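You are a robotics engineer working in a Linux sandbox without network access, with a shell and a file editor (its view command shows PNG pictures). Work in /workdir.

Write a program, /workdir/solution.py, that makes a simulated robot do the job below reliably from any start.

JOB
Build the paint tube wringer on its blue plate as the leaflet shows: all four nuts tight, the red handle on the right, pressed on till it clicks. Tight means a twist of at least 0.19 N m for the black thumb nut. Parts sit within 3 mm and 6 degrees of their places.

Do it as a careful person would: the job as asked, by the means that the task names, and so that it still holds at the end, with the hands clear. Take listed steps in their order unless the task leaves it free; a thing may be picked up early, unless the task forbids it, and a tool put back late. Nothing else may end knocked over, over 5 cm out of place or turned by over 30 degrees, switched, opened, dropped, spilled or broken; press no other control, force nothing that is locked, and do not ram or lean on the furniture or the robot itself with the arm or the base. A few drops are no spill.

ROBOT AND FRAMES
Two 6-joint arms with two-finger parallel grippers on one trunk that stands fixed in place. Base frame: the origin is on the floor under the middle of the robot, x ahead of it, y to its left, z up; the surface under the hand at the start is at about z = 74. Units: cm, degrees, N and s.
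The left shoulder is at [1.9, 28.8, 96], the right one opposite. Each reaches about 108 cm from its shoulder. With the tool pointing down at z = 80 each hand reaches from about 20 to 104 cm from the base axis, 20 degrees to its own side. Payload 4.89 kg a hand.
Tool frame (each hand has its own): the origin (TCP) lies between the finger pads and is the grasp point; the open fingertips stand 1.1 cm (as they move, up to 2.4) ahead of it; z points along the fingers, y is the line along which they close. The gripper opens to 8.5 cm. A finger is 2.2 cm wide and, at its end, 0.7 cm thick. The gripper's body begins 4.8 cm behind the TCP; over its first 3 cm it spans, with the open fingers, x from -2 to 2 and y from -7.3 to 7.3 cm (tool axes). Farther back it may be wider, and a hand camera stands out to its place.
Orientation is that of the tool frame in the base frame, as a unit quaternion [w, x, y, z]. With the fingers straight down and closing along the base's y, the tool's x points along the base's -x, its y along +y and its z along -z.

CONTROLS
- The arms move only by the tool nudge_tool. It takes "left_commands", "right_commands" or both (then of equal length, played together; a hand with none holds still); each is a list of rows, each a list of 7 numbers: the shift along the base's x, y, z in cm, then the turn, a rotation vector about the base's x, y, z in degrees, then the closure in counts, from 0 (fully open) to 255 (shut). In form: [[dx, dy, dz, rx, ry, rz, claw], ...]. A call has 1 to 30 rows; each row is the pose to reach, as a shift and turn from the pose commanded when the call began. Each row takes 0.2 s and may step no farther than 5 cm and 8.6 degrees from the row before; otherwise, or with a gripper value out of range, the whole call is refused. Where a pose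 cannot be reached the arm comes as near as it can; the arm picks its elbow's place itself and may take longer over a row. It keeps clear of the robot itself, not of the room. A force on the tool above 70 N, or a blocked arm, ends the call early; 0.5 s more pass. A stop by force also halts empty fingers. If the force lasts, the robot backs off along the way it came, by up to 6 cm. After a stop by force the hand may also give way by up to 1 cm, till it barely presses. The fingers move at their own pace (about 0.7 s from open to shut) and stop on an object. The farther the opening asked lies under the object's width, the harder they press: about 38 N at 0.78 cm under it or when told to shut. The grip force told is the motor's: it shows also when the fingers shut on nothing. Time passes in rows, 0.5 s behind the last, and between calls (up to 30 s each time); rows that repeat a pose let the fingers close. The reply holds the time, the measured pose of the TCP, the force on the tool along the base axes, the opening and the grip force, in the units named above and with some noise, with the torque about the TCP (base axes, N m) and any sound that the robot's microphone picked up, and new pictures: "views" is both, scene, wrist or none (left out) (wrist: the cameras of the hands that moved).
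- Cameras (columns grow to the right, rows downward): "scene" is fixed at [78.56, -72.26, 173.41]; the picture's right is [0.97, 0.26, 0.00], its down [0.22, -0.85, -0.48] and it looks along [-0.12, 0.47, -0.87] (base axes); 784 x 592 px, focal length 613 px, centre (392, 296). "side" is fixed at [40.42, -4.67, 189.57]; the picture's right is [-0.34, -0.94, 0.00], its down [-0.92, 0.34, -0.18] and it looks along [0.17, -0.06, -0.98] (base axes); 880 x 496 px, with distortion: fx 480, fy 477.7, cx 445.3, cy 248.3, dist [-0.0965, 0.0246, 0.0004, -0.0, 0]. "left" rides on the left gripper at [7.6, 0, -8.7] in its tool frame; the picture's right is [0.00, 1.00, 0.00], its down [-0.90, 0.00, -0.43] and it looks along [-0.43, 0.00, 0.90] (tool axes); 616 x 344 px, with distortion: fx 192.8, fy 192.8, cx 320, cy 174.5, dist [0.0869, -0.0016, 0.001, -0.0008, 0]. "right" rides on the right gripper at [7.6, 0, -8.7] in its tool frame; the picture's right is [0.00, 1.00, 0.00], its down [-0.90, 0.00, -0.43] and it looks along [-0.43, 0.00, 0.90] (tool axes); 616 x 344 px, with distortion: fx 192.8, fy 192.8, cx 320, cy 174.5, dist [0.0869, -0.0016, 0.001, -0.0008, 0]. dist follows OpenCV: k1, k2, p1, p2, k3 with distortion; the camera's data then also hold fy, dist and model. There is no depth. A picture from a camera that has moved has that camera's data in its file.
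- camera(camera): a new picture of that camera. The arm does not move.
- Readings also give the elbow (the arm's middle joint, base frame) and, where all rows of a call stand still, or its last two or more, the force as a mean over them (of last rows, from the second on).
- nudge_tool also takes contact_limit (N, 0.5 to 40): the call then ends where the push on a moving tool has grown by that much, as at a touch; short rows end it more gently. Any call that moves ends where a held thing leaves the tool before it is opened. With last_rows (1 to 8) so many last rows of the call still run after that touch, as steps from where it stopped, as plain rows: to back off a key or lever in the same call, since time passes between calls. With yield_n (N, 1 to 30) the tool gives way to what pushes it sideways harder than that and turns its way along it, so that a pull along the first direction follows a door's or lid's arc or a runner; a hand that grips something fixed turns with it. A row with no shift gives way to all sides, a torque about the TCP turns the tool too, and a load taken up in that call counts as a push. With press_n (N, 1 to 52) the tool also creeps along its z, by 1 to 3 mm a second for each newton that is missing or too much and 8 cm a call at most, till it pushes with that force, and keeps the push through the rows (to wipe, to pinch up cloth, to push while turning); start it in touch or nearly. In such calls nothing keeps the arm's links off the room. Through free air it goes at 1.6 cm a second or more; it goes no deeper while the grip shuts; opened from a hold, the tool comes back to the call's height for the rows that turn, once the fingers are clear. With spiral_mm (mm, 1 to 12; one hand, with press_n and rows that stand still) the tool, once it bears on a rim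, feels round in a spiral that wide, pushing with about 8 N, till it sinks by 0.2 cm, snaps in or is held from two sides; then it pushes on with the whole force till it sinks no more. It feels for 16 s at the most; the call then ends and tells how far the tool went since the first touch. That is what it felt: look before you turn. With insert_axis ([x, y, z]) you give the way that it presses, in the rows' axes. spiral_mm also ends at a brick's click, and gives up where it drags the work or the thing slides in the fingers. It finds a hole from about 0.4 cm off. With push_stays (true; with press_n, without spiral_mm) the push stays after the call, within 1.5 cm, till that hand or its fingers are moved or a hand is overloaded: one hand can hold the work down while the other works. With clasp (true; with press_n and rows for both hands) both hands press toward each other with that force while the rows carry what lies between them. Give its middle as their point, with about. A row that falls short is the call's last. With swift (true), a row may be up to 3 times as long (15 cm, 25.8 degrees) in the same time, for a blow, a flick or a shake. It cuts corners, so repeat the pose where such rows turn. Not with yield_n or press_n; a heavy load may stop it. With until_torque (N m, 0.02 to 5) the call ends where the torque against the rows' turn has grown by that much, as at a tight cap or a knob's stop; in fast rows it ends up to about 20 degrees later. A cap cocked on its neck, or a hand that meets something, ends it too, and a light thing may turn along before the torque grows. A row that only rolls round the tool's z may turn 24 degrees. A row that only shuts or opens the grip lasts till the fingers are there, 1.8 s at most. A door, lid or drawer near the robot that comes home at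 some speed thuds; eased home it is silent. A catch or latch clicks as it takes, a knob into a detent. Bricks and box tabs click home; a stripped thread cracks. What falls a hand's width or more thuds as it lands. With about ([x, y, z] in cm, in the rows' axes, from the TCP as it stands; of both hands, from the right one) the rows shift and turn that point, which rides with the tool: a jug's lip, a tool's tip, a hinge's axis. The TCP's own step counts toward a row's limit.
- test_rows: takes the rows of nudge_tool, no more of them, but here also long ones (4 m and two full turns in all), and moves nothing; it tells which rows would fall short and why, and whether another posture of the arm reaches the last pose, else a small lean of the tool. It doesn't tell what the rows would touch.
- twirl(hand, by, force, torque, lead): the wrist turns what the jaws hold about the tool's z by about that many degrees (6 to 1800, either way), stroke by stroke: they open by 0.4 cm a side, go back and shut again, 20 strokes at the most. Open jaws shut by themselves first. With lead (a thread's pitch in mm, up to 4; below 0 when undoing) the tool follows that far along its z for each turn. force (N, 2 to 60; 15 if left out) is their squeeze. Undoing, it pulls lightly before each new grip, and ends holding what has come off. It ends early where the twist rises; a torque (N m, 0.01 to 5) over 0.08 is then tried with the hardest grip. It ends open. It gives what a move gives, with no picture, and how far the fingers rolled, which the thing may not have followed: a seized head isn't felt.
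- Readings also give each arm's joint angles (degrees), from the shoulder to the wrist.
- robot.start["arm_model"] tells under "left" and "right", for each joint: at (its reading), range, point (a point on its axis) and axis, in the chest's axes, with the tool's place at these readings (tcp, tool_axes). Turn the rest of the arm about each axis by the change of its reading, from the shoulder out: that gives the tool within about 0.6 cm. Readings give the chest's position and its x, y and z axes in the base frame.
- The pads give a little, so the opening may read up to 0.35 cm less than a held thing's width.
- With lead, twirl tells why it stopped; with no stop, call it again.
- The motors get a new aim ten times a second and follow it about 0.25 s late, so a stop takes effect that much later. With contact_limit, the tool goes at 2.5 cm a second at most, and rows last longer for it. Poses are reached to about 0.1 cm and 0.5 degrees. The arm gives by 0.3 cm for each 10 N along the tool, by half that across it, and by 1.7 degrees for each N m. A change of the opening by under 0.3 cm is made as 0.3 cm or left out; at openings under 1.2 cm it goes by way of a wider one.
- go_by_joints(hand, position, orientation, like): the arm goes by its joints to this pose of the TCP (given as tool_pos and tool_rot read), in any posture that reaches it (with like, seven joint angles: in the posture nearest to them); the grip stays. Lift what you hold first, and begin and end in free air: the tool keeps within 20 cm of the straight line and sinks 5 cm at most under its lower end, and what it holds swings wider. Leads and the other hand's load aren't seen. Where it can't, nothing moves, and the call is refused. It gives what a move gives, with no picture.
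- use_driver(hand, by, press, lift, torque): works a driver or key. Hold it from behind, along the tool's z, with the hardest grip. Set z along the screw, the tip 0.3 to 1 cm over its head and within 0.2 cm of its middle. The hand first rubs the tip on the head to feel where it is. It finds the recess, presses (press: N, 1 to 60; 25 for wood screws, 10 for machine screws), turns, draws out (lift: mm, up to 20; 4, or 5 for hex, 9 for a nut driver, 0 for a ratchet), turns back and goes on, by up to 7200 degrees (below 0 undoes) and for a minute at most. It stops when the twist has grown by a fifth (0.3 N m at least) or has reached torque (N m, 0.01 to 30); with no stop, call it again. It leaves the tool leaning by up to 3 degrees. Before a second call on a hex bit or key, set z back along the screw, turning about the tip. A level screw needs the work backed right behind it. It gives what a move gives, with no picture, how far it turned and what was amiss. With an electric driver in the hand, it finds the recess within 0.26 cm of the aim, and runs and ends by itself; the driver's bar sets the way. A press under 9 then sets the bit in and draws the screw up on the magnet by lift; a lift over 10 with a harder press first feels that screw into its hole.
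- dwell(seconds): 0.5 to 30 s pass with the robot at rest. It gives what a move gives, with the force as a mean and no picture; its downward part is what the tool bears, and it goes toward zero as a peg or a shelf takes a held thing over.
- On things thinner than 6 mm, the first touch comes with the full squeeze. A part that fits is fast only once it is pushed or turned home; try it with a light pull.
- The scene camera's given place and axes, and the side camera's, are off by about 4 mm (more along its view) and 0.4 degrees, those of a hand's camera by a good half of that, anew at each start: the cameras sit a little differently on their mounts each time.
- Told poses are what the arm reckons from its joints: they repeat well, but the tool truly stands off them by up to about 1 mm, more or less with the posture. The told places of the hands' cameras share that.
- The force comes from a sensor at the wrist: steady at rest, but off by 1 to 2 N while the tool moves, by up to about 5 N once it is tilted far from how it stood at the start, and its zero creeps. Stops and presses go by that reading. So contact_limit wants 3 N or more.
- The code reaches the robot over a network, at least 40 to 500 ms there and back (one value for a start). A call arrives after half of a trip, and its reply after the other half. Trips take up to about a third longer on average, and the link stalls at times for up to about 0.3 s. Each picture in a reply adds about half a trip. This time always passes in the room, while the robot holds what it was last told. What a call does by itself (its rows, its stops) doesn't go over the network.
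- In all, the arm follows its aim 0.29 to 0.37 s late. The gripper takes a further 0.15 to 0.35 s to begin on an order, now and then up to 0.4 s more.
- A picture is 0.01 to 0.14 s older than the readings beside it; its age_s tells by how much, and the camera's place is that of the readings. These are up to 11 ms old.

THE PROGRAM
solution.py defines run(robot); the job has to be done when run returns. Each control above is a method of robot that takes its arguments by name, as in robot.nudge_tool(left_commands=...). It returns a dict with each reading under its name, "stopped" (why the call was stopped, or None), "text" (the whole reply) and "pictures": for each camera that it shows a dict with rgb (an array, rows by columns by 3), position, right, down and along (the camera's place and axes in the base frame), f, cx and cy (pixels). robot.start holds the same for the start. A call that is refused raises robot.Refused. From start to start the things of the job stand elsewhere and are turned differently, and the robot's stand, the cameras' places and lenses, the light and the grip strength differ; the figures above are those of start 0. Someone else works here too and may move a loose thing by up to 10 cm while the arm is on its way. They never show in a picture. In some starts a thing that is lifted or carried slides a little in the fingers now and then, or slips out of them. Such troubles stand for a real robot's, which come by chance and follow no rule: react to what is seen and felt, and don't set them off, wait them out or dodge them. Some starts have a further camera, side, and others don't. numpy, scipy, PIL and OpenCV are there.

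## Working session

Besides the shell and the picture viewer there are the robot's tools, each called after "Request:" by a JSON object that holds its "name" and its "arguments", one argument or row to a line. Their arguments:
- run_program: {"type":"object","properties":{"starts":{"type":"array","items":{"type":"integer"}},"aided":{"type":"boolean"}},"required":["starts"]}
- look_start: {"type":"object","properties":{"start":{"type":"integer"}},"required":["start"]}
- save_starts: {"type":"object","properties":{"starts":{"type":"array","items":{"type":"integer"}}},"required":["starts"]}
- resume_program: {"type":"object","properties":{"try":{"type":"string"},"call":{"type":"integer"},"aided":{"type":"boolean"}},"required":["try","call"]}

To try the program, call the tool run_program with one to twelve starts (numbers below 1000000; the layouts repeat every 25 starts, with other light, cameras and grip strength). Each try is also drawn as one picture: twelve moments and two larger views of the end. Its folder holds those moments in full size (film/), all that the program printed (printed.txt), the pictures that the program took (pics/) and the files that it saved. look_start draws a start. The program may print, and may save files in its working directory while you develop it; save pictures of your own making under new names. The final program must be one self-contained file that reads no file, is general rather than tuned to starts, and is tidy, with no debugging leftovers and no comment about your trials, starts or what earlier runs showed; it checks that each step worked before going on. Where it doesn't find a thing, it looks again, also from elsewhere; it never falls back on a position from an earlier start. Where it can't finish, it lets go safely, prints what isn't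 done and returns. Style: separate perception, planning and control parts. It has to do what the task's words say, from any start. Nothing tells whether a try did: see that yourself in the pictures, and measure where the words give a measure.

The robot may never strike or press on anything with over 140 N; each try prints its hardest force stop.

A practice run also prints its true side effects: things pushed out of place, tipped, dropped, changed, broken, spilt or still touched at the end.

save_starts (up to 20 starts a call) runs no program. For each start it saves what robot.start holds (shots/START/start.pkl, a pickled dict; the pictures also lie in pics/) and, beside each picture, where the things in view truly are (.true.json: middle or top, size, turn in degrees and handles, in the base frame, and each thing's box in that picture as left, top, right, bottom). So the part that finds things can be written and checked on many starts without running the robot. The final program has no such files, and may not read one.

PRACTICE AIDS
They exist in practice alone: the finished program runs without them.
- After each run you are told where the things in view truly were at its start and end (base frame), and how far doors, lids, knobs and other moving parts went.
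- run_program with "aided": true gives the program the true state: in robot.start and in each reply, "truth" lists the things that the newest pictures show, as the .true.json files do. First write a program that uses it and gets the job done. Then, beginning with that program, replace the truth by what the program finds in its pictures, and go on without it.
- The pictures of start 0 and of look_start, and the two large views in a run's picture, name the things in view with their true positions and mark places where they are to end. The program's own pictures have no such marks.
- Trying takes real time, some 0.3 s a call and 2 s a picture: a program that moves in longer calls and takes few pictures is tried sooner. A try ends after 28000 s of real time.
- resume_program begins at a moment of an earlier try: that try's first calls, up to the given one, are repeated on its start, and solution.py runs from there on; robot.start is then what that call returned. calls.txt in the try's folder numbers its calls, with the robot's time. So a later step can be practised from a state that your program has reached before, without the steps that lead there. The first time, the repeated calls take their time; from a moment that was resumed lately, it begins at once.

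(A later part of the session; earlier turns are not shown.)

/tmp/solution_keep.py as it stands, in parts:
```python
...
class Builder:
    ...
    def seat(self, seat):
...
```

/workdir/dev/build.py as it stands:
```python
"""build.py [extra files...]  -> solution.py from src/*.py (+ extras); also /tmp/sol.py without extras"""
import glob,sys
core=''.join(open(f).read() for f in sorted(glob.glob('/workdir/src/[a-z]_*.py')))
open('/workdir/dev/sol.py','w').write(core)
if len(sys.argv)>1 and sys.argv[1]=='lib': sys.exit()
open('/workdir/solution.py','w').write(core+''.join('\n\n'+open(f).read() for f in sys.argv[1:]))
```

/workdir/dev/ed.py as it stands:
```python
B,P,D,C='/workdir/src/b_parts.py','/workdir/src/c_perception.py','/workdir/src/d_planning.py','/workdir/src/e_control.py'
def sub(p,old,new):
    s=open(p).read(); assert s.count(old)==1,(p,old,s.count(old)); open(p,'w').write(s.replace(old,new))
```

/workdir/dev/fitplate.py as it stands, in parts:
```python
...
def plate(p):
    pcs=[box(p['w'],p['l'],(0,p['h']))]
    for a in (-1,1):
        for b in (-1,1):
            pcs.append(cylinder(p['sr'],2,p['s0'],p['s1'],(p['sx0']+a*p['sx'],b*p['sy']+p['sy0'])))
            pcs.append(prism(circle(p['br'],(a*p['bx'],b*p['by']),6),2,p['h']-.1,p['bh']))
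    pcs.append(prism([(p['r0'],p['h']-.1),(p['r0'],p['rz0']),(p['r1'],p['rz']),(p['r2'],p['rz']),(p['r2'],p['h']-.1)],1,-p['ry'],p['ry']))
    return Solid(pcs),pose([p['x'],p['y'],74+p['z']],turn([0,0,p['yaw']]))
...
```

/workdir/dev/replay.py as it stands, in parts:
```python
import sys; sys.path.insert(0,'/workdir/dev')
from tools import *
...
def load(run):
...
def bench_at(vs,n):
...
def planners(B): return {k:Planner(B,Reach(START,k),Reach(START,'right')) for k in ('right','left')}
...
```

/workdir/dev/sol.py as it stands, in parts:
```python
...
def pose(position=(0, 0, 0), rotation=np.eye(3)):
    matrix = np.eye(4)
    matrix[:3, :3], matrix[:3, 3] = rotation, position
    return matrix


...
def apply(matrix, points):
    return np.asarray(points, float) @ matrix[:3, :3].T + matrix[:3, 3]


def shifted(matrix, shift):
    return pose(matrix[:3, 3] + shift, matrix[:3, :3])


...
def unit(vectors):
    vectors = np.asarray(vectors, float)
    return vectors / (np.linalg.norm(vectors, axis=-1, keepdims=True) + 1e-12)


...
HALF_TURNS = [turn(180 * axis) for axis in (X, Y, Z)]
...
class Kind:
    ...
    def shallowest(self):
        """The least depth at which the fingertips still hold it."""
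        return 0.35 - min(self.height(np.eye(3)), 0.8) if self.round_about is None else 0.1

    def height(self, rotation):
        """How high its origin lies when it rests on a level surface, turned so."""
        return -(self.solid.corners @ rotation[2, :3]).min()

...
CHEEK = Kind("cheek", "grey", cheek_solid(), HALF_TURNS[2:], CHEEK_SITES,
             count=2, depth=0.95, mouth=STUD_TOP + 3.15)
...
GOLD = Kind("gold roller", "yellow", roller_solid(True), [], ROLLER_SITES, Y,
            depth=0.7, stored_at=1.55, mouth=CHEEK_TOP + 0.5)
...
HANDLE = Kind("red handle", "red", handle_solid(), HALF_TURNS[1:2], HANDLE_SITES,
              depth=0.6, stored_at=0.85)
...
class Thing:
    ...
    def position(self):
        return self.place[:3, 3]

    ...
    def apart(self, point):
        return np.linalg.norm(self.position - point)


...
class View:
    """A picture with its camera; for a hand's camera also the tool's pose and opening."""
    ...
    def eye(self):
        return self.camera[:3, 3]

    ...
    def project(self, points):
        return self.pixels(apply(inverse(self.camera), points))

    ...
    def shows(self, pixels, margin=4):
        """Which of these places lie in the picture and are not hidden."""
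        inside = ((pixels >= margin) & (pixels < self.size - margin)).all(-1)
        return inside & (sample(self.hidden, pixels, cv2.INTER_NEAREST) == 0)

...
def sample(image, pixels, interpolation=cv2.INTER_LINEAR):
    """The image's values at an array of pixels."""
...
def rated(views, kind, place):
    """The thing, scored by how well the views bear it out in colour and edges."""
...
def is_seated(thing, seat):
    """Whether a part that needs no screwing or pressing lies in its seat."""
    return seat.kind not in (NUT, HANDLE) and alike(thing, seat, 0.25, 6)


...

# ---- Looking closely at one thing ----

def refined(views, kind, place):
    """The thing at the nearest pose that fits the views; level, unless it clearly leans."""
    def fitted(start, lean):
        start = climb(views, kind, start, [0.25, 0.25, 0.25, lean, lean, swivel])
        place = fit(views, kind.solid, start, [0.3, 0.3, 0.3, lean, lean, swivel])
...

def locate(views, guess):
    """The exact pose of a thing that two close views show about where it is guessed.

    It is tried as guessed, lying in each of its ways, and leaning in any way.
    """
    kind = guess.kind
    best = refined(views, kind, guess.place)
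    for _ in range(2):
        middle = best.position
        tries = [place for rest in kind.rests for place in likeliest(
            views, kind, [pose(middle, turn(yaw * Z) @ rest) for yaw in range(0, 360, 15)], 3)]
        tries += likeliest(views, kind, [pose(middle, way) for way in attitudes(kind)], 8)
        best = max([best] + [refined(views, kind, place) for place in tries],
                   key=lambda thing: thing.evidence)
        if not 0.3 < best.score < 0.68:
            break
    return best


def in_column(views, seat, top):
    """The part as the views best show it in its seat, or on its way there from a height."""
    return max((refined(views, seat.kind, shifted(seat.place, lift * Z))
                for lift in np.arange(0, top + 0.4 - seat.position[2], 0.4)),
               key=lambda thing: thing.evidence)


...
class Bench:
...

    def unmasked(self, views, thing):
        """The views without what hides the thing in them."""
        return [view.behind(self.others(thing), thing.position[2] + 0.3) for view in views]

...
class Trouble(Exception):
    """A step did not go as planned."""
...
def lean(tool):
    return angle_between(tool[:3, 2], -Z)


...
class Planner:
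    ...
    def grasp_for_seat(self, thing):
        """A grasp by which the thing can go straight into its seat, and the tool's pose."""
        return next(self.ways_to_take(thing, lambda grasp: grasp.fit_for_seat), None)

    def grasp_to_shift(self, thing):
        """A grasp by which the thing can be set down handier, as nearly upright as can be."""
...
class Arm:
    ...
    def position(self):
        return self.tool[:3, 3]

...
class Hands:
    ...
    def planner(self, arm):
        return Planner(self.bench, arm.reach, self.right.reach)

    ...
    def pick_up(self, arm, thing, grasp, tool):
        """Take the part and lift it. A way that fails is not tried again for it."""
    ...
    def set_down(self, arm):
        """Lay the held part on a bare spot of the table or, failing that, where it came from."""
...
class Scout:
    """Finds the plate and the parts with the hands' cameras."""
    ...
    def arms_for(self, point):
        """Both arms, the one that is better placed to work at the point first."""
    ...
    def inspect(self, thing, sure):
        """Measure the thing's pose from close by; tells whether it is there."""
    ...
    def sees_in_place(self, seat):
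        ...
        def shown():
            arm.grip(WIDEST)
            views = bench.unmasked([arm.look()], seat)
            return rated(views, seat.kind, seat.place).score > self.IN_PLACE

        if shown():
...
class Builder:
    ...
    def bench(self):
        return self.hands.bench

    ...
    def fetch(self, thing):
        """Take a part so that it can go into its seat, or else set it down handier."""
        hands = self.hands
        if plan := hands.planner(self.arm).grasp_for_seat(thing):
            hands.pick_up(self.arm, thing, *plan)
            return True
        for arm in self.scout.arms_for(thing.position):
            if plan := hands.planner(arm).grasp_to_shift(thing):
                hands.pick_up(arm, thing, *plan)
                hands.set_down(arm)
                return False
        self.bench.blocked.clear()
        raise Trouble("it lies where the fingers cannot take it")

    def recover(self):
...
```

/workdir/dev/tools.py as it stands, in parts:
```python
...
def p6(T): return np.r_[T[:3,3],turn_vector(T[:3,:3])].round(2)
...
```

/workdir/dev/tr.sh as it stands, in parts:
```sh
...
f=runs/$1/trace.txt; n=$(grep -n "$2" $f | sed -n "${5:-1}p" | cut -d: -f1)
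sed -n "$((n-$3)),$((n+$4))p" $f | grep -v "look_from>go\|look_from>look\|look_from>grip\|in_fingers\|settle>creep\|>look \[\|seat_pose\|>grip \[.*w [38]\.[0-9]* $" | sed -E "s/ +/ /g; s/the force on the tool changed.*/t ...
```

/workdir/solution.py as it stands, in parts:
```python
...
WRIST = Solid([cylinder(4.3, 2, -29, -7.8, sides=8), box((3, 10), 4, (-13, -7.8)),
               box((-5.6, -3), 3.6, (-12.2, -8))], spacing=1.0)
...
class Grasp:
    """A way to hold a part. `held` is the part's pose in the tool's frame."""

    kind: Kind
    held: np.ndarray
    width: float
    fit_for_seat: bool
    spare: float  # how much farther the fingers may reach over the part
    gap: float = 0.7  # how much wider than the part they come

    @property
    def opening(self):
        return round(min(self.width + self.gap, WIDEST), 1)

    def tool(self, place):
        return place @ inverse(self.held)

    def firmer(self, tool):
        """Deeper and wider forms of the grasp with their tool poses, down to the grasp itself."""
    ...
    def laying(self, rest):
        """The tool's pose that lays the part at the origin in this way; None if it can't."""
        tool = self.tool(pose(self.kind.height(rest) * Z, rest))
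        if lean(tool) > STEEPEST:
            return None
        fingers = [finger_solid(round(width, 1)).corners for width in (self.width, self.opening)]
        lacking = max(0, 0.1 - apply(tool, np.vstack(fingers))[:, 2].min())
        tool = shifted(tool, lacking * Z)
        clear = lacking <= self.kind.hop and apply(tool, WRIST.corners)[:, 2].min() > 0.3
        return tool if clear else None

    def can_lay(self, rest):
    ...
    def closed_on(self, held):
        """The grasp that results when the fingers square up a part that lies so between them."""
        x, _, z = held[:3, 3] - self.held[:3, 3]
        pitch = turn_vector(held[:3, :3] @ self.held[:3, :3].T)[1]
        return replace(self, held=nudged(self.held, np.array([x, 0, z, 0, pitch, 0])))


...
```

```bash
cd /workdir && export OMP_NUM_THREADS=1 && cp -r src dev/src_020 && cat > /tmp/e1.py <<'E'
import sys; sys.path.insert(0,'/workdir/dev')
from ed import *
sub(P,'''def locate(views, guess):
''','''def long_end(views, place):
    """How clearly the gold roller's dull, splined end shows by its tint against both its sides."""
    axis = apply(place, np.outer(np.linspace(-8.1, -7.0, 6), Y))
    contrasts = []
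    for view in views:
        aside = 0.7 * unit(np.cross(axis[0] - view.eye, place[:3, 1]))
        pixels = view.project(axis + np.array([0, -1, 1])[:, None, None] * aside)
        if view.shows(pixels).mean() > 0.5:
            middle, *sides = np.log(sample(view.smooth, pixels) + 6).mean(1)
            contrasts.append(min(np.linalg.norm(step - 0.9 * step.mean())
                                 for step in middle - sides))
    return np.mean(contrasts or [FAINT_TINT])


def right_way_round(views, thing):
    """The thing; the gold roller is turned end for end if its long end shows on the other side."""
    turned = thing.place @ pose(rotation=HALF_TURNS[2])
    if thing.kind is GOLD and long_end(views, turned) > long_end(views, thing.place):
        return replace(thing, place=turned)
    return thing


def locate(views, guess):
''')
sub(P,'''            break
    return best


def in_column''','''            break
    return right_way_round(views, best)


def in_column''')
sub(P,'''    return max((refined(views, seat.kind, shifted(seat.place, lift * Z))
                for lift in np.arange(0, top + 0.4 - seat.position[2], 0.4)),
               key=lambda thing: thing.evidence)
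''','''    tries = [refined(views, seat.kind, shifted(seat.place, lift * Z))
             for lift in np.arange(0, top + 0.4 - seat.position[2], 0.4)]
    return right_way_round(views, max(tries, key=lambda thing: thing.evidence))
''')
sub(P,'''# ---- Looking closely at one thing ----

''','''# ---- Looking closely at one thing ----

FAINT_TINT = 0.035


''')
sub(C,'''            return rated(views, seat.kind, seat.place).score > self.IN_PLACE
''','''            found = right_way_round(views, rated(views, seat.kind, seat.place))
            return found.score > self.IN_PLACE and is_seated(found, seat)
''')
sub(C,'''        """Take a part so that it can go into its seat, or else set it down handier."""
        hands = self.hands
        if plan := hands.planner(self.arm).grasp_for_seat(thing):
            hands.pick_up(self.arm, thing, *plan)
            return True
        for arm in self.scout.arms_for(thing.position):
            if plan := hands.planner(arm).grasp_to_shift(thing):
                hands.pick_up(arm, thing, *plan)
                hands.set_down(arm)
                return False
        self.bench.blocked.clear()
        raise Trouble("it lies where the fingers cannot take it")
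''','''        """Take a part so that it can go into its seat, or else make that possible."""
        if plan := self.hands.planner(self.arm).grasp_for_seat(thing):
            self.hands.pick_up(self.arm, thing, *plan)
            return True
        if not self.shift(thing):
            self.make_room(thing)
        return False

    def shift(self, thing):
        """Set a part down handier; tells whether either hand could take it."""
        for arm in self.scout.arms_for(thing.position):
            if plan := self.hands.planner(arm).grasp_to_shift(thing):
                self.hands.pick_up(arm, thing, *plan)
                self.hands.set_down(arm)
                return True
        return False

    def make_room(self, thing):
        """Move a loose neighbour of the part away, unless a close look shows it to be gone."""
        self.bench.blocked.clear()
        for other in self.bench.neighbours(thing):
            if not self.scout.inspect(other, Scout.SURE) or self.shift(other):
                return
        raise Trouble("it lies where the fingers cannot take it")
''')
sub(P,'''    def unmasked(self, views, thing):
''','''    def neighbours(self, thing):
        """The loose things that may be in the way of taking this one, the nearest first."""
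        gaps = {other: other.apart(thing.position) - other.kind.solid.radius
                for other in self.loose if other is not thing}
        return sorted((other for other in gaps if gaps[other] < thing.kind.solid.radius + 4),
                      key=gaps.get)

    def unmasked(self, views, thing):
''')
E
python /tmp/e1.py && python dev/build.py lib && cat > /tmp/g5.py <<'E'
import sys; sys.path.insert(0,'/workdir/dev')
from replay import *
D=pickle.load(open('/tmp/gold.pkl','rb'))
def mk(t):
    pic,cam,tool,op,hid=t; v=View(pic,cam,tool,op); v.hidden=hid; return v
R=[]
for d in D:
    V=list(map(mk,d['views']))
    if abs(d['along'])<.4: continue
    T=d['T']@pose(rotation=HALF_TURNS[2]) if d['along']>0 else d['T']
    F=T@pose(rotation=HALF_TURNS[2])
    R.append((long_end(V,T)/long_end(V,F),d['run'],d['loc']))
    assert np.allclose(right_way_round(V,Thing(GOLD,F)).place,T) and np.allclose(right_way_round(V,Thing(GOLD,T)).place,T)
print(len(R),sorted(R)[:5])
vs=load('020_start112'); B=bench_at(vs,45)
th=[t for t in B.loose if t.kind is CHEEK]
print([(t.kind.name,t.position) for t in B.neighbours(th[0])])
B.loose.remove(th[1]); t=time.time(); print(planners(B)['left'].grasp_to_shift(th[0])[1],time.time()-t)
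E
timeout 500 python -u /tmp/g5.py
```

```text
150 [(np.float32(2.3503134), '018_start97', False), (np.float32(2.6420574), '020_start113', True), (np.float32(2.72623), '012_start70', False), (np.float32(3.0716453), '012_start75', False), (np.float32(3.5043108), '019_start82', False)]
[('cheek', array([95.675, 11.367, 77.106]))]
[[-0.534 -0.846  0.    91.287]
 [-0.846  0.534  0.    13.165]
 [-0.    -0.    -1.    79.227]
 [ 0.     0.     0.     1.   ]] 0.46509265899658203
```

```bash
cd /workdir && grep -n "locate red h\|grasp_for_seat\|grasp_to_shift\|TROUBLE\|squeeze" runs/020_start110/trace.txt | sed -n '/locate red h/,$p' | sed -E 's/ +/ /g; s/cpu.*//' | cut -c1-170 | head -50
```

```text
1429: = locate red handle [ 85.15 -43.27 75.8 -20.37 178.84 -0. ] tilt0 sc0.78 ev187 
1430: = grasp_for_seat [Grasp([ 0.9 0. 1.31 127.28 127.28 0. ] w5.8 o7.0 seat1), [ 85.35 -44.15 77.1 112.06 140.87 0. ]] 
1440:#1017 3007s r fetch>pick_up>squeeze>grip [ 85.36 -44.11 77.07] yaw-77 ln0 F [-2.3 0.2 3.2] w 5.8 
1449: ! TROUBLE it has slipped out of the fingers
1466: = locate red handle [ 74.68 -21.61 74.91 -0.97 8.47 14.52] tilt8 sc0.79 ev244 
1467: = grasp_for_seat None 
1469: = grasp_to_shift [Grasp([ 0.9 0. 2.18 -124.72 -124.72 5.45] w5.8 o6.5 seat0), [ 74.96 -22.27 77.16 108.48 140.48 -7.7 ]] 
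1479:#1045 3069s r fetch>pick_up>squeeze>grip [ 74.94 -22.29 77.27] yaw-76 ln5 F [-4. 0.5 5.2] w 4.6 
1481: ! TROUBLE the fingers did not close on it as they should
1489: = locate red handle [ 75.14 -21.65 74.93 20.66 -175.45 -17.91] tilt12 sc0.80 ev245 
1490: = grasp_for_seat None 
1492: = grasp_to_shift [Grasp([ -0.89 0. 2.2 -122.05 122.05 -10.68] w5.8 o6.5 seat0), [ 75.4 -22.57 77.11 -141.15 111.22 3.23]] 
1502:#1062 3101s r fetch>pick_up>squeeze>grip [ 75.48 -22.5 77.19] yaw104 ln2 F [-2.5 0.5 4. ] w 4.8 
1504: ! TROUBLE the fingers did not close on it as they should
1512: = locate red handle [ 74.79 -21.67 74.9 15.52 -176.19 -19.39] tilt13 sc0.81 ev251 
1513: = grasp_for_seat None 
1515: = grasp_to_shift [Grasp([ -1.64 0. 3.29 -119.27 -119.27 15.7 ] w1.8 o3.0 seat0), [ 74.53 -19.91 78.12 114.68 137.14 -3.51]] 
1523:#1077 3132s r fetch>pick_up>squeeze>grip [ 74.58 -19.92 78.1 ] yaw-80 ln3 F [-3.1 0.6 2.5] w 1.28 
1525: ! TROUBLE the fingers did not close on it as they should
1533: = locate red handle [ 74.82 -21.79 74.91 11.02 -177.24 -20.24] tilt13 sc0.80 ev235 
1534: = grasp_for_seat None 
1536: = grasp_to_shift [Grasp([ 1.64 0. 3.29 -119.27 119.27 -15.7 ] w1.8 o3.0 seat0), [ 74.62 -20.05 78.14 133.77 -117.98 1.79]] 
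1546:#1094 3163s r fetch>pick_up>squeeze>grip [ 74.61 -20.03 78.08] yaw96 ln2 F [-2.7 0.3 3. ] w 1.32 
1548: ! TROUBLE the fingers did not close on it as they should
1556: = locate red handle [ 74.77 -21.92 74.95 12.76 0.9 3.82] tilt13 sc0.80 ev233 
1557: = grasp_for_seat None 
1559: = grasp_to_shift [Grasp([ -0.09 0. 1.28 -122.05 122.05 -10.68] w5.8 o7.0 seat0), [ 74.79 -22.06 76.22 -130.35 121.81 3.66]] 
1567:#1109 3196s r fetch>pick_up>squeeze>grip [ 74.78 -21.98 76.21] yaw94 ln3 F [-3.2 0.1 3.1] w 5.8 
1583: = locate red handle [ 74.81 -21.86 74.96 5.86 -176.92 -19.46] tilt13 sc0.80 ev240 
1584: = grasp_for_seat None 
1586: = grasp_to_shift [Grasp([ 0.9 0. 2.28 -124.72 -124.72 5.45] w5.8 o7.0 seat0), [ 75.07 -23.04 77.09 -116.52 -125.66 -2.89]] 
1594:#1129 3234s r fetch>pick_up>squeeze>grip [ 75.02 -23.1 77.08] yaw-86 ln9 F [-3.3 -0.1 2.5] w 4.8 
1596: ! TROUBLE the fingers did not close on it as they should
1603: = locate red handle [ 74.29 -21.84 74.93 13.17 0.96 3.53] tilt13 sc0.81 ev231 
1604: = grasp_for_seat None 
1606: = grasp_to_shift [Grasp([ -0.9 0. 2.18 -124.72 124.72 -5.45] w5.8 o7.0 seat0), [ 74.62 -23.02 76.94 -131.01 121.06 16.24]] 
1616:#1145 3264s r fetch>pick_up>squeeze>grip [ 74.73 -22.89 76.92] yaw94 ln10 F [-3.3 0.5 2.2] w 4.8 
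1618: ! TROUBLE the fingers did not close on it as they should
1625: = locate red handle [ 73.94 -21.76 74.91 10.56 1.78 1.21] tilt11 sc0.78 ev215 
1626: = grasp_for_seat None 
1628: = grasp_to_shift [Grasp([ 0.89 0. 2.2 -122.05 -122.05 10.68] w5.8 o7.0 seat0), [ 74.02 -22.67 77.1 -124.66 -127.66 1.21]] 
1638:#1161 3295s r fetch>pick_up>squeeze>grip [ 74.07 -22.64 77.11] yaw-88 ln2 F [-3.1 0.9 2.7] w 4.84 
1640: ! TROUBLE the fingers did not close on it as they should
1647: = locate red handle [ 73.39 -21.82 74.85 11.18 -0.56 -1.79] tilt11 sc0.82 ev235 
1648: = grasp_for_seat None 
1650: = grasp_to_shift [Grasp([ -0.89 0. 2.2 -122.05 122.05 -10.68] w5.8 o7.0 seat0), [ 73.47 -22.75 77.03 125.17 -127.98 -4.18]] 
1659:#1176 3324s r fetch>pick_up>squeeze>grip [ 73.44 -22.75 76.98] yaw88 ln3 F [-3.1 0.5 3.4] w 4.84 
1661: ! TROUBLE the fingers did not close on it as they should
1668: = locate red handle [ 73.02 -21.82 74.88 11.85 -0.81 -4.1 ] tilt12 sc0.79 ev206 
1669: = grasp_for_seat None 
```

```bash
cd /workdir && grep -n "locate gold\|grasp_for_seat\|grasp_to_shift\|TROUBLE\|pick_up>feel" runs/020_start118/trace.txt | sed -n '/locate gold/,$p' | sed -E 's/ +/ /g; s/cpu.*//; s/the force on the tool changed.*/touch/' | cut -c1-170 | head -44; grep -A2 "take_stock" runs/020_start118/trace.txt | cut -c1-100
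```

```text
639: = locate gold roller [ 88.92 -39.15 76.68 44.85 174.32 0. ] tilt0 sc0.69 ev126 TRUE-[-0.42 -0.75 0.02] tilt 90 
640: = grasp_for_seat [Grasp([ 0. 0. 1.68 127.28 -127.28 0. ] w2.3 o3.5 seat1), [ 88.92 -39.15 78.35 91.54 -154.96 -0.07]] 
649:#446 1150s r fetch>pick_up>feel [ 88.87 -39.16 78.34] yaw61 ln0 F [-0.5 -0.2 0.5] w 3.49 
659: ! TROUBLE it has slipped out of the fingers
709: = locate gold roller [ 89.94 -34.77 76.14 15.31 7.51 115.24] tilt12 sc0.53 ev59 TRUE-[-0.04 -0.03 -0.14] tilt 79 
777: = locate gold roller [ 90.64 -34.51 75.76 -12.84 4.52 -63.09] tilt13 sc0.72 ev152 TRUE-[-0.74 -0.29 0.24] tilt 79 
778: = grasp_for_seat None 
780: = grasp_to_shift [Grasp([ -2.6 0. 1.63 127.28 -127.28 0. ] w2.3 o3.0 seat0), [ 88.69 -35.48 77.91 38.16 -163.25 4.19]] 
787:#566 1481s r fetch>pick_up>feel [ 88.98 -35.19 79.32] yaw27 ln13 F [0.5 0.1 1.9] w 3.0 ['stopped in row 8 (right hand): touch
788: ! TROUBLE the fingers met something on their way to it
795: = locate gold roller [ 90.59 -34.44 75.73 -12.26 1.14 -62.66] tilt10 sc0.69 ev138 TRUE-[-0.69 -0.36 0.27] tilt 79 
796: = grasp_for_seat None 
798: = grasp_to_shift [Grasp([ 2.6 0. 1.63 127.28 127.28 0. ] w2.3 o3.0 seat0), [ 88.57 -35.45 77.8 172.15 40.74 -15.82]] 
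807:#580 1519s r fetch>pick_up>feel [ 88.87 -35.4 79.29] yaw-154 ln10 F [-0.7 0.7 1.6] w 2.95 ['stopped in row 7 (right hand): touch
808: ! TROUBLE the fingers met something on their way to it
815: = locate gold roller [ 90.66 -34.49 75.78 -12.13 4.43 -63.17] tilt12 sc0.69 ev138 TRUE-[-0.76 -0.31 0.22] tilt 79 
816: = grasp_for_seat None 
818: = grasp_to_shift [Grasp([ 2.59 0. 2.5 124.72 124.72 5.45] w2.3 o3.5 seat0), [ 88.88 -36.03 78.51 -162.8 -34.72 14.88]] 
827:#594 1554s r fetch>pick_up>feel [ 88.81 -36.02 78.53] yaw-156 ln16 F [0.2 0.5 1.7] w 3.49 
832: ! TROUBLE it has slipped out of the fingers
848: = locate gold roller [ 90.1 -33.75 75.79 -11.25 3. -52.63] tilt11 sc0.70 ev130 TRUE-[-0.7 -0.55 0.21] tilt 79 
849: = grasp_for_seat None 
851: = grasp_to_shift [Grasp([ -2.59 0. 2.5 124.72 -124.72 -5.45] w2.3 o3.0 seat0), [ 88.6 -35.62 78.48 50.54 -160.91 -18.12]] 
860:#618 1614s r fetch>pick_up>feel [ 88.79 -35.78 79.68] yaw35 ln16 F [0. 0.6 1.7] w 3.0 ['stopped in row 8 (right hand): touch
861: ! TROUBLE the fingers met something on their way to it
868: = locate gold roller [ 90.14 -33.77 75.84 -11.01 3.63 -52.38] tilt11 sc0.70 ev131 TRUE-[-0.64 -0.53 0.16] tilt 79 
869: = grasp_for_seat None 
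871: = grasp_to_shift [Grasp([ 2.59 0. 2.34 124.72 124.72 5.45] w2.3 o3.0 seat0), [ 88.6 -35.62 78.37 -159.32 -50.5 15.4 ]] 
880:#632 1651s r fetch>pick_up>feel [ 88.89 -35.81 79.69] yaw-146 ln16 F [0.3 0. 1.9] w 2.95 ['stopped in row 8 (right hand): touch
881: ! TROUBLE the fingers met something on their way to it
888: = locate gold roller [ 90.15 -33.8 75.73 -10.11 3.01 -52.68] tilt10 sc0.74 ev174 TRUE-[-0.65 -0.5 0.27] tilt 79 
889: = grasp_for_seat None 
891: = grasp_to_shift [Grasp([ -2.36 0. 3.21 113.44 -113.44 -25.15] w2.3 o3.0 seat0), [ 87.67 -35.67 78.22 -52.59 157.1 6.96]] 
899:#645 1683s r fetch>pick_up>feel [ 87.54 -35.71 79.11] yaw38 ln15 F [-1.2 0.2 1.2] w 3.0 ['stopped in row 8 (right hand): touch
900: ! TROUBLE the fingers met something on their way to it
907: = locate gold roller [ 90.29 -33.58 75.79 -11.38 2.11 -52.64] tilt11 sc0.70 ev129 TRUE-[-0.69 -0.52 0.21] tilt 80 
908: = grasp_for_seat None 
910: = grasp_to_shift [Grasp([ 2.56 0. 1.83 122.05 -122.05 -10.68] w2.3 o3.0 seat0), [ 91.64 -31.16 77.29 -60.14 155.01 -41.81]] 
919:#659 1718s r fetch>pick_up>feel [ 91.62 -31.21 77.35] yaw42 ln30 F [-2.1 0.2 0.1] w 2.95 
937: = locate gold roller [ 57.01 -21.1 75.05 -0.16 -0.28 -59.6 ] tilt0 sc0.71 ev147 TRUE-[-0.71 -0.4 0.15] tilt 90 
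938: = grasp_for_seat [Grasp([ 0. 0. 1.68 127.28 -127.28 0. ] w2.3 o3.5 seat1), [ 57.01 -21.1 76.73 47.19 -173.7 -0.04]] 
946:#681 1774s r fetch>pick_up>feel [ 57.11 -21.13 76.76] yaw30 ln0 F [-0.2 0.3 0.6] w 3.51 
978: = grasp_for_seat [Grasp([ 0. 0. 2.37 0. 180. 0. ] w2.4 o3.6 seat1), [ 68.85 3.37 77.08 -39.58 -175.59 0. ]] 
986:#707 1831s r fetch>pick_up>feel [68.8 3.37 77.11] yaw-26 ln0 F [-0.5 0.2 0.7] w 3.64 
   = take_stock 
      plate [ 77.46 -19.    73.92   0.     0.     0.  ] tilt0 sc0.65 ev708 
      board [ 72.1  -48.81  74.02  -0.     0.    -2.23] tilt0 sc0.78 ev345 
```

```bash
cd /workdir && export OMP_NUM_THREADS=1 && cat > /tmp/e2.py <<'E'
import sys; sys.path.insert(0,'/workdir/dev')
from ed import *
sub(B,'''        return 0.35 - min(self.height(np.eye(3)), 0.8) if self.round_about is None else 0.1
''','''        rounded = any(site.axis is not None for site in self.sites)
        return 0.1 if rounded else 0.35 - min(self.height(np.eye(3)), 0.8)
''')
E
python /tmp/e2.py && python dev/build.py lib && cat /tmp/t6.py && cat > /tmp/h1.py <<'E'
import sys; sys.path.insert(0,'/workdir/dev')
from replay import *
vs=load('020_start110')
for n in (1040,1057,1125,1156):
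    B=bench_at(vs,n+4); th=[t for t in B.loose if t.kind is HANDLE][0]; P=planners(B)['right']
    t=time.time(); r=P.grasp_to_shift(th)
    print(p6(th.place), B.plate.position, r and (p6(r[0].held),r[0].width,lean(r[1])),time.time()-t)
E
timeout 500 python -u /tmp/h1.py
```

```text
import sys; sys.path.insert(0,'/workdir/dev')
from replay import *
def chain(B,x):
    PL=planners(B); kind=x.kind; t0=time.time(); print(p6(x.place),'tilt',kind.tilt(x.place))
    for i in range(4):
        g=PL['right'].grasp_for_seat(x)
        if g: print('  seat',p6(g[0].held),'lean',lean(g[1])); break
        g=PL['right'].grasp_to_shift(x)
        if not g: print('  NONE'); break
        B.loose.remove(x); T=PL['right'].set_down_pose(g[0],g[1],kind.lays); x=Thing(kind,T@g[0].held); B.loose.append(x)
        print('  shift w',g[0].width,p6(g[0].held),'lean %.0f -> %.0f'%(lean(g[1]),lean(T)),p6(x.place),'tilt %.0f'%kind.tilt(x.place))
    print('  t',time.time()-t0)
vs=load('019_start104'); B=bench_at(vs,vs[-1].n)
x=min([t for t in B.loose if t.kind is CHEEK],key=lambda t:t.position[2]); print(planners(B)['right'].handy_spots(CHEEK,x.place)); chain(B,x)
[ 74.68 -21.61  74.91  -0.97   8.47  14.52] [72.453 -8.96  73.985] (array([  -0.9 ,    0.  ,    1.73, -124.72,  124.72,   -5.45]), 5.78, np.float64(9.796384650125615)) 1.6517117023468018
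[  75.14  -21.65   74.93   20.66 -175.45  -17.91] [72.453 -8.96  73.985] (array([   0.1 ,    0.  ,    1.35, -124.72, -124.72,    5.45]), 5.78, np.float64(6.867890409889097)) 2.1277108192443848
[  74.81  -21.86   74.96    5.86 -176.92  -19.46] [72.453 -8.96  73.985] (array([  0.1 ,   0.  ,   1.57, 127.28, 127.28,   0.  ]), 5.78, np.float64(12.69352388927018)) 2.183213710784912
[ 73.94 -21.76  74.91  10.56   1.78   1.21] [72.453 -8.96  73.985] (array([  -0.1 ,    0.  ,    1.57,  127.28, -127.28,    0.  ]), 5.78, np.float64(10.657543409426669)) 1.818009614944458
```

```bash
cd /workdir && sed -n 1557,1583p runs/020_start110/trace.txt | sed -E 's/ +/ /g; s/the force on the tool changed.*/touch/' | cut -c1-170
```

```text
 = grasp_for_seat None cpu0.4
 = set_down_pose [ 57. -12.86 76.16 122.05 -122.05 10.68] cpu0.0
 = grasp_to_shift [Grasp([ -0.09 0. 1.28 -122.05 122.05 -10.68] w5.8 o7.0 seat0), [ 74.79 -22.06 76.22 -130.35 121.81 3.66]] cpu1.8
#1103 3183s r fetch>pick_up>grip [ 74.76 -21.73 82.89] yaw-43 ln0 F [-2.8 0.6 2.4] w 7.04 
#1104 3188s r fetch>pick_up>go>move [ 74.86 -22.22 82.9 ] yaw94 ln3 F [-2.7 0.2 2.3] w 7.04 
#1105 3190s r fetch>pick_up>go>creep>move [ 74.82 -22.31 80.22] yaw94 ln3 F [-3.1 0.5 3. ] w 7.04 
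#1106 3191s r fetch>pick_up>look [ 74.83 -22.3 80.22] yaw94 ln3 F [-3.1 0.8 3.5] w 7.04 
 = seen_again red handle [ 74.79 -21.88 74.95 12.76 0.89 3.71] tilt13 sc0.60 ev0 cpu0.0
#1107 3192s r fetch>pick_up>settle>creep>move [ 74.88 -22.2 79.43] yaw94 ln3 F [-3.2 0.3 2.6] w 7.04 
#1108 3195s r fetch>pick_up>feel [ 74.79 -21.98 76.2 ] yaw94 ln3 F [-3. 0.2 2.9] w 7.04 
#1109 3196s r fetch>pick_up>squeeze>grip [ 74.78 -21.98 76.21] yaw94 ln3 F [-3.2 0.1 3.1] w 5.8 
#1110 3197s r fetch>pick_up>look [ 74.78 -21.98 76.21] yaw94 ln3 F [-3.4 0. 2.9] w 5.8 
 = in_fingers red handle d[-0.1 -0.02 0.16] r[ 0.05 0.29 -0.09] hits0.63 cpu0.0
#1111 3199s r fetch>pick_up>lift_out>move [ 74.76 -21.99 78.14] yaw94 ln3 F [-3. 0.4 2.1] w 5.8 
 = set_down_pose None cpu0.0
#1112 3200s r fetch>set_down>go>move [ 74.73 -21.97 79.23] yaw94 ln3 F [-3.1 0.5 2.4] w 5.8 
#1113 3204s r fetch>set_down>lower_and_leave>feel [ 74.8 -21.95 76.2 ] yaw94 ln3 F [-3.2 0.4 3.1] w 5.8 ['stopped in row 15 (right hand): touch
#1114 3205s r fetch>set_down>lower_and_leave>let_go>grip [ 74.8 -21.96 76.2 ] yaw94 ln3 F [-3. 0.3 3. ] w 6.6 
#1115 3207s r fetch>set_down>lower_and_leave>withdraw>move [ 74.78 -22.18 79.18] yaw94 ln3 F [-3.2 1. 2.1] w 6.6 
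#1116 3208s r recover>withdraw>move [ 74.78 -22.18 79.17] yaw94 ln3 F [-2.7 0.9 2.3] w 6.6 
#1117 3210s r find>inspect>look_from>go>move [ 74.82 -21.84 82.97] yaw77 ln0 F [-2.8 0.1 2.7] w 6.6 
#1118 3211s r find>inspect>look_from>grip [ 74.81 -21.85 82.97] yaw76 ln0 F [-2.8 0.5 2.8] w 8.48 
#1119 3212s r find>inspect>look_from>look [ 74.81 -21.85 82.97] yaw76 ln0 F [-2.8 0.1 2.6] w 8.48 
#1120 3216s r find>inspect>look_from>go>move [ 74.84 -21.83 85. ] yaw-43 ln0 F [-2.9 0.5 2.3] w 8.48 
#1121 3218s r find>inspect>look_from>go>creep>move [ 74.75 -21.82 82.98] yaw-44 ln0 F [-3.2 0.2 3.4] w 8.48 
#1122 3219s r find>inspect>look_from>look [ 74.75 -21.82 82.98] yaw-44 ln0 F [-3. 0.3 3. ] w 8.48 
 = locate red handle [ 74.81 -21.86 74.96 5.86 -176.92 -19.46] tilt13 sc0.80 ev240 cpu2.2
```

```bash
cd /workdir && export OMP_NUM_THREADS=1 && cat > /tmp/e3.py <<'E'
import sys; sys.path.insert(0,'/workdir/dev')
from ed import *
sub(D,'''    gap: float = 0.7  # how much wider than the part they come
''','''    gap: float = 0.7  # how much wider than the part they come
    leeway: float = 0.0  # how much higher than planned the part may be let go
''')
sub(D,'''        clear = lacking <= self.kind.hop and apply(tool, WRIST.corners)[:, 2].min() > 0.3
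        return tool if clear else None
''','''        low = lacking <= self.kind.hop + self.leeway
        return tool if low and apply(tool, WRIST.corners)[:, 2].min() > 0.3 else None
''')
sub(D,'''np.array([x, 0, z, 0, pitch, 0])))
''','''np.array([x, 0, z, 0, pitch, 0])), leeway=0.25)
''')
E
python /tmp/e3.py && python dev/build.py lib && python dev/lint.py; timeout 300 python -u /tmp/t6.py; python dev/build.py dev/log.py; grep -c "_drop\|sab" solution.py
```

```text
unused: ['run']
undefined: {'slack'}
2211 lines
[array([ 77.   , -55.   ,  73.993]), array([ 51.   , -25.   ,  73.993]), array([ 83.   , -55.   ,  73.993]), array([51.   , -1.   , 73.993]), array([ 51.   , -31.   ,  73.993]), array([ 53.   , -45.   ,  73.993]), array([83.   , -3.   , 73.993]), array([ 51.   , -37.   ,  73.993])]
[ 59.04 -12.97  74.79  69.46  69.01  69.01] tilt 89.99999999414214
  shift w 7.6 [   1.03    0.      3.07  104.09 -104.09  -37.89] lean 50 -> 40 [ 59.   -13.    77.14   0.     0.   -90.  ] tilt 0
  seat [   0.      0.      2.04  127.28 -127.28    0.  ] lean 0.00011459347208369784
  t 0.9020097255706787
2
```

```bash
cd /workdir && grep -n "_drop\|sab" solution.py
```

```text
1567:        usable = (spare > 1.5) & (spots[:, 0] < plate[0] + 2) & (to_plate < 40)
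1570:        for point in spots[usable][np.argsort(costs[usable])]:
```

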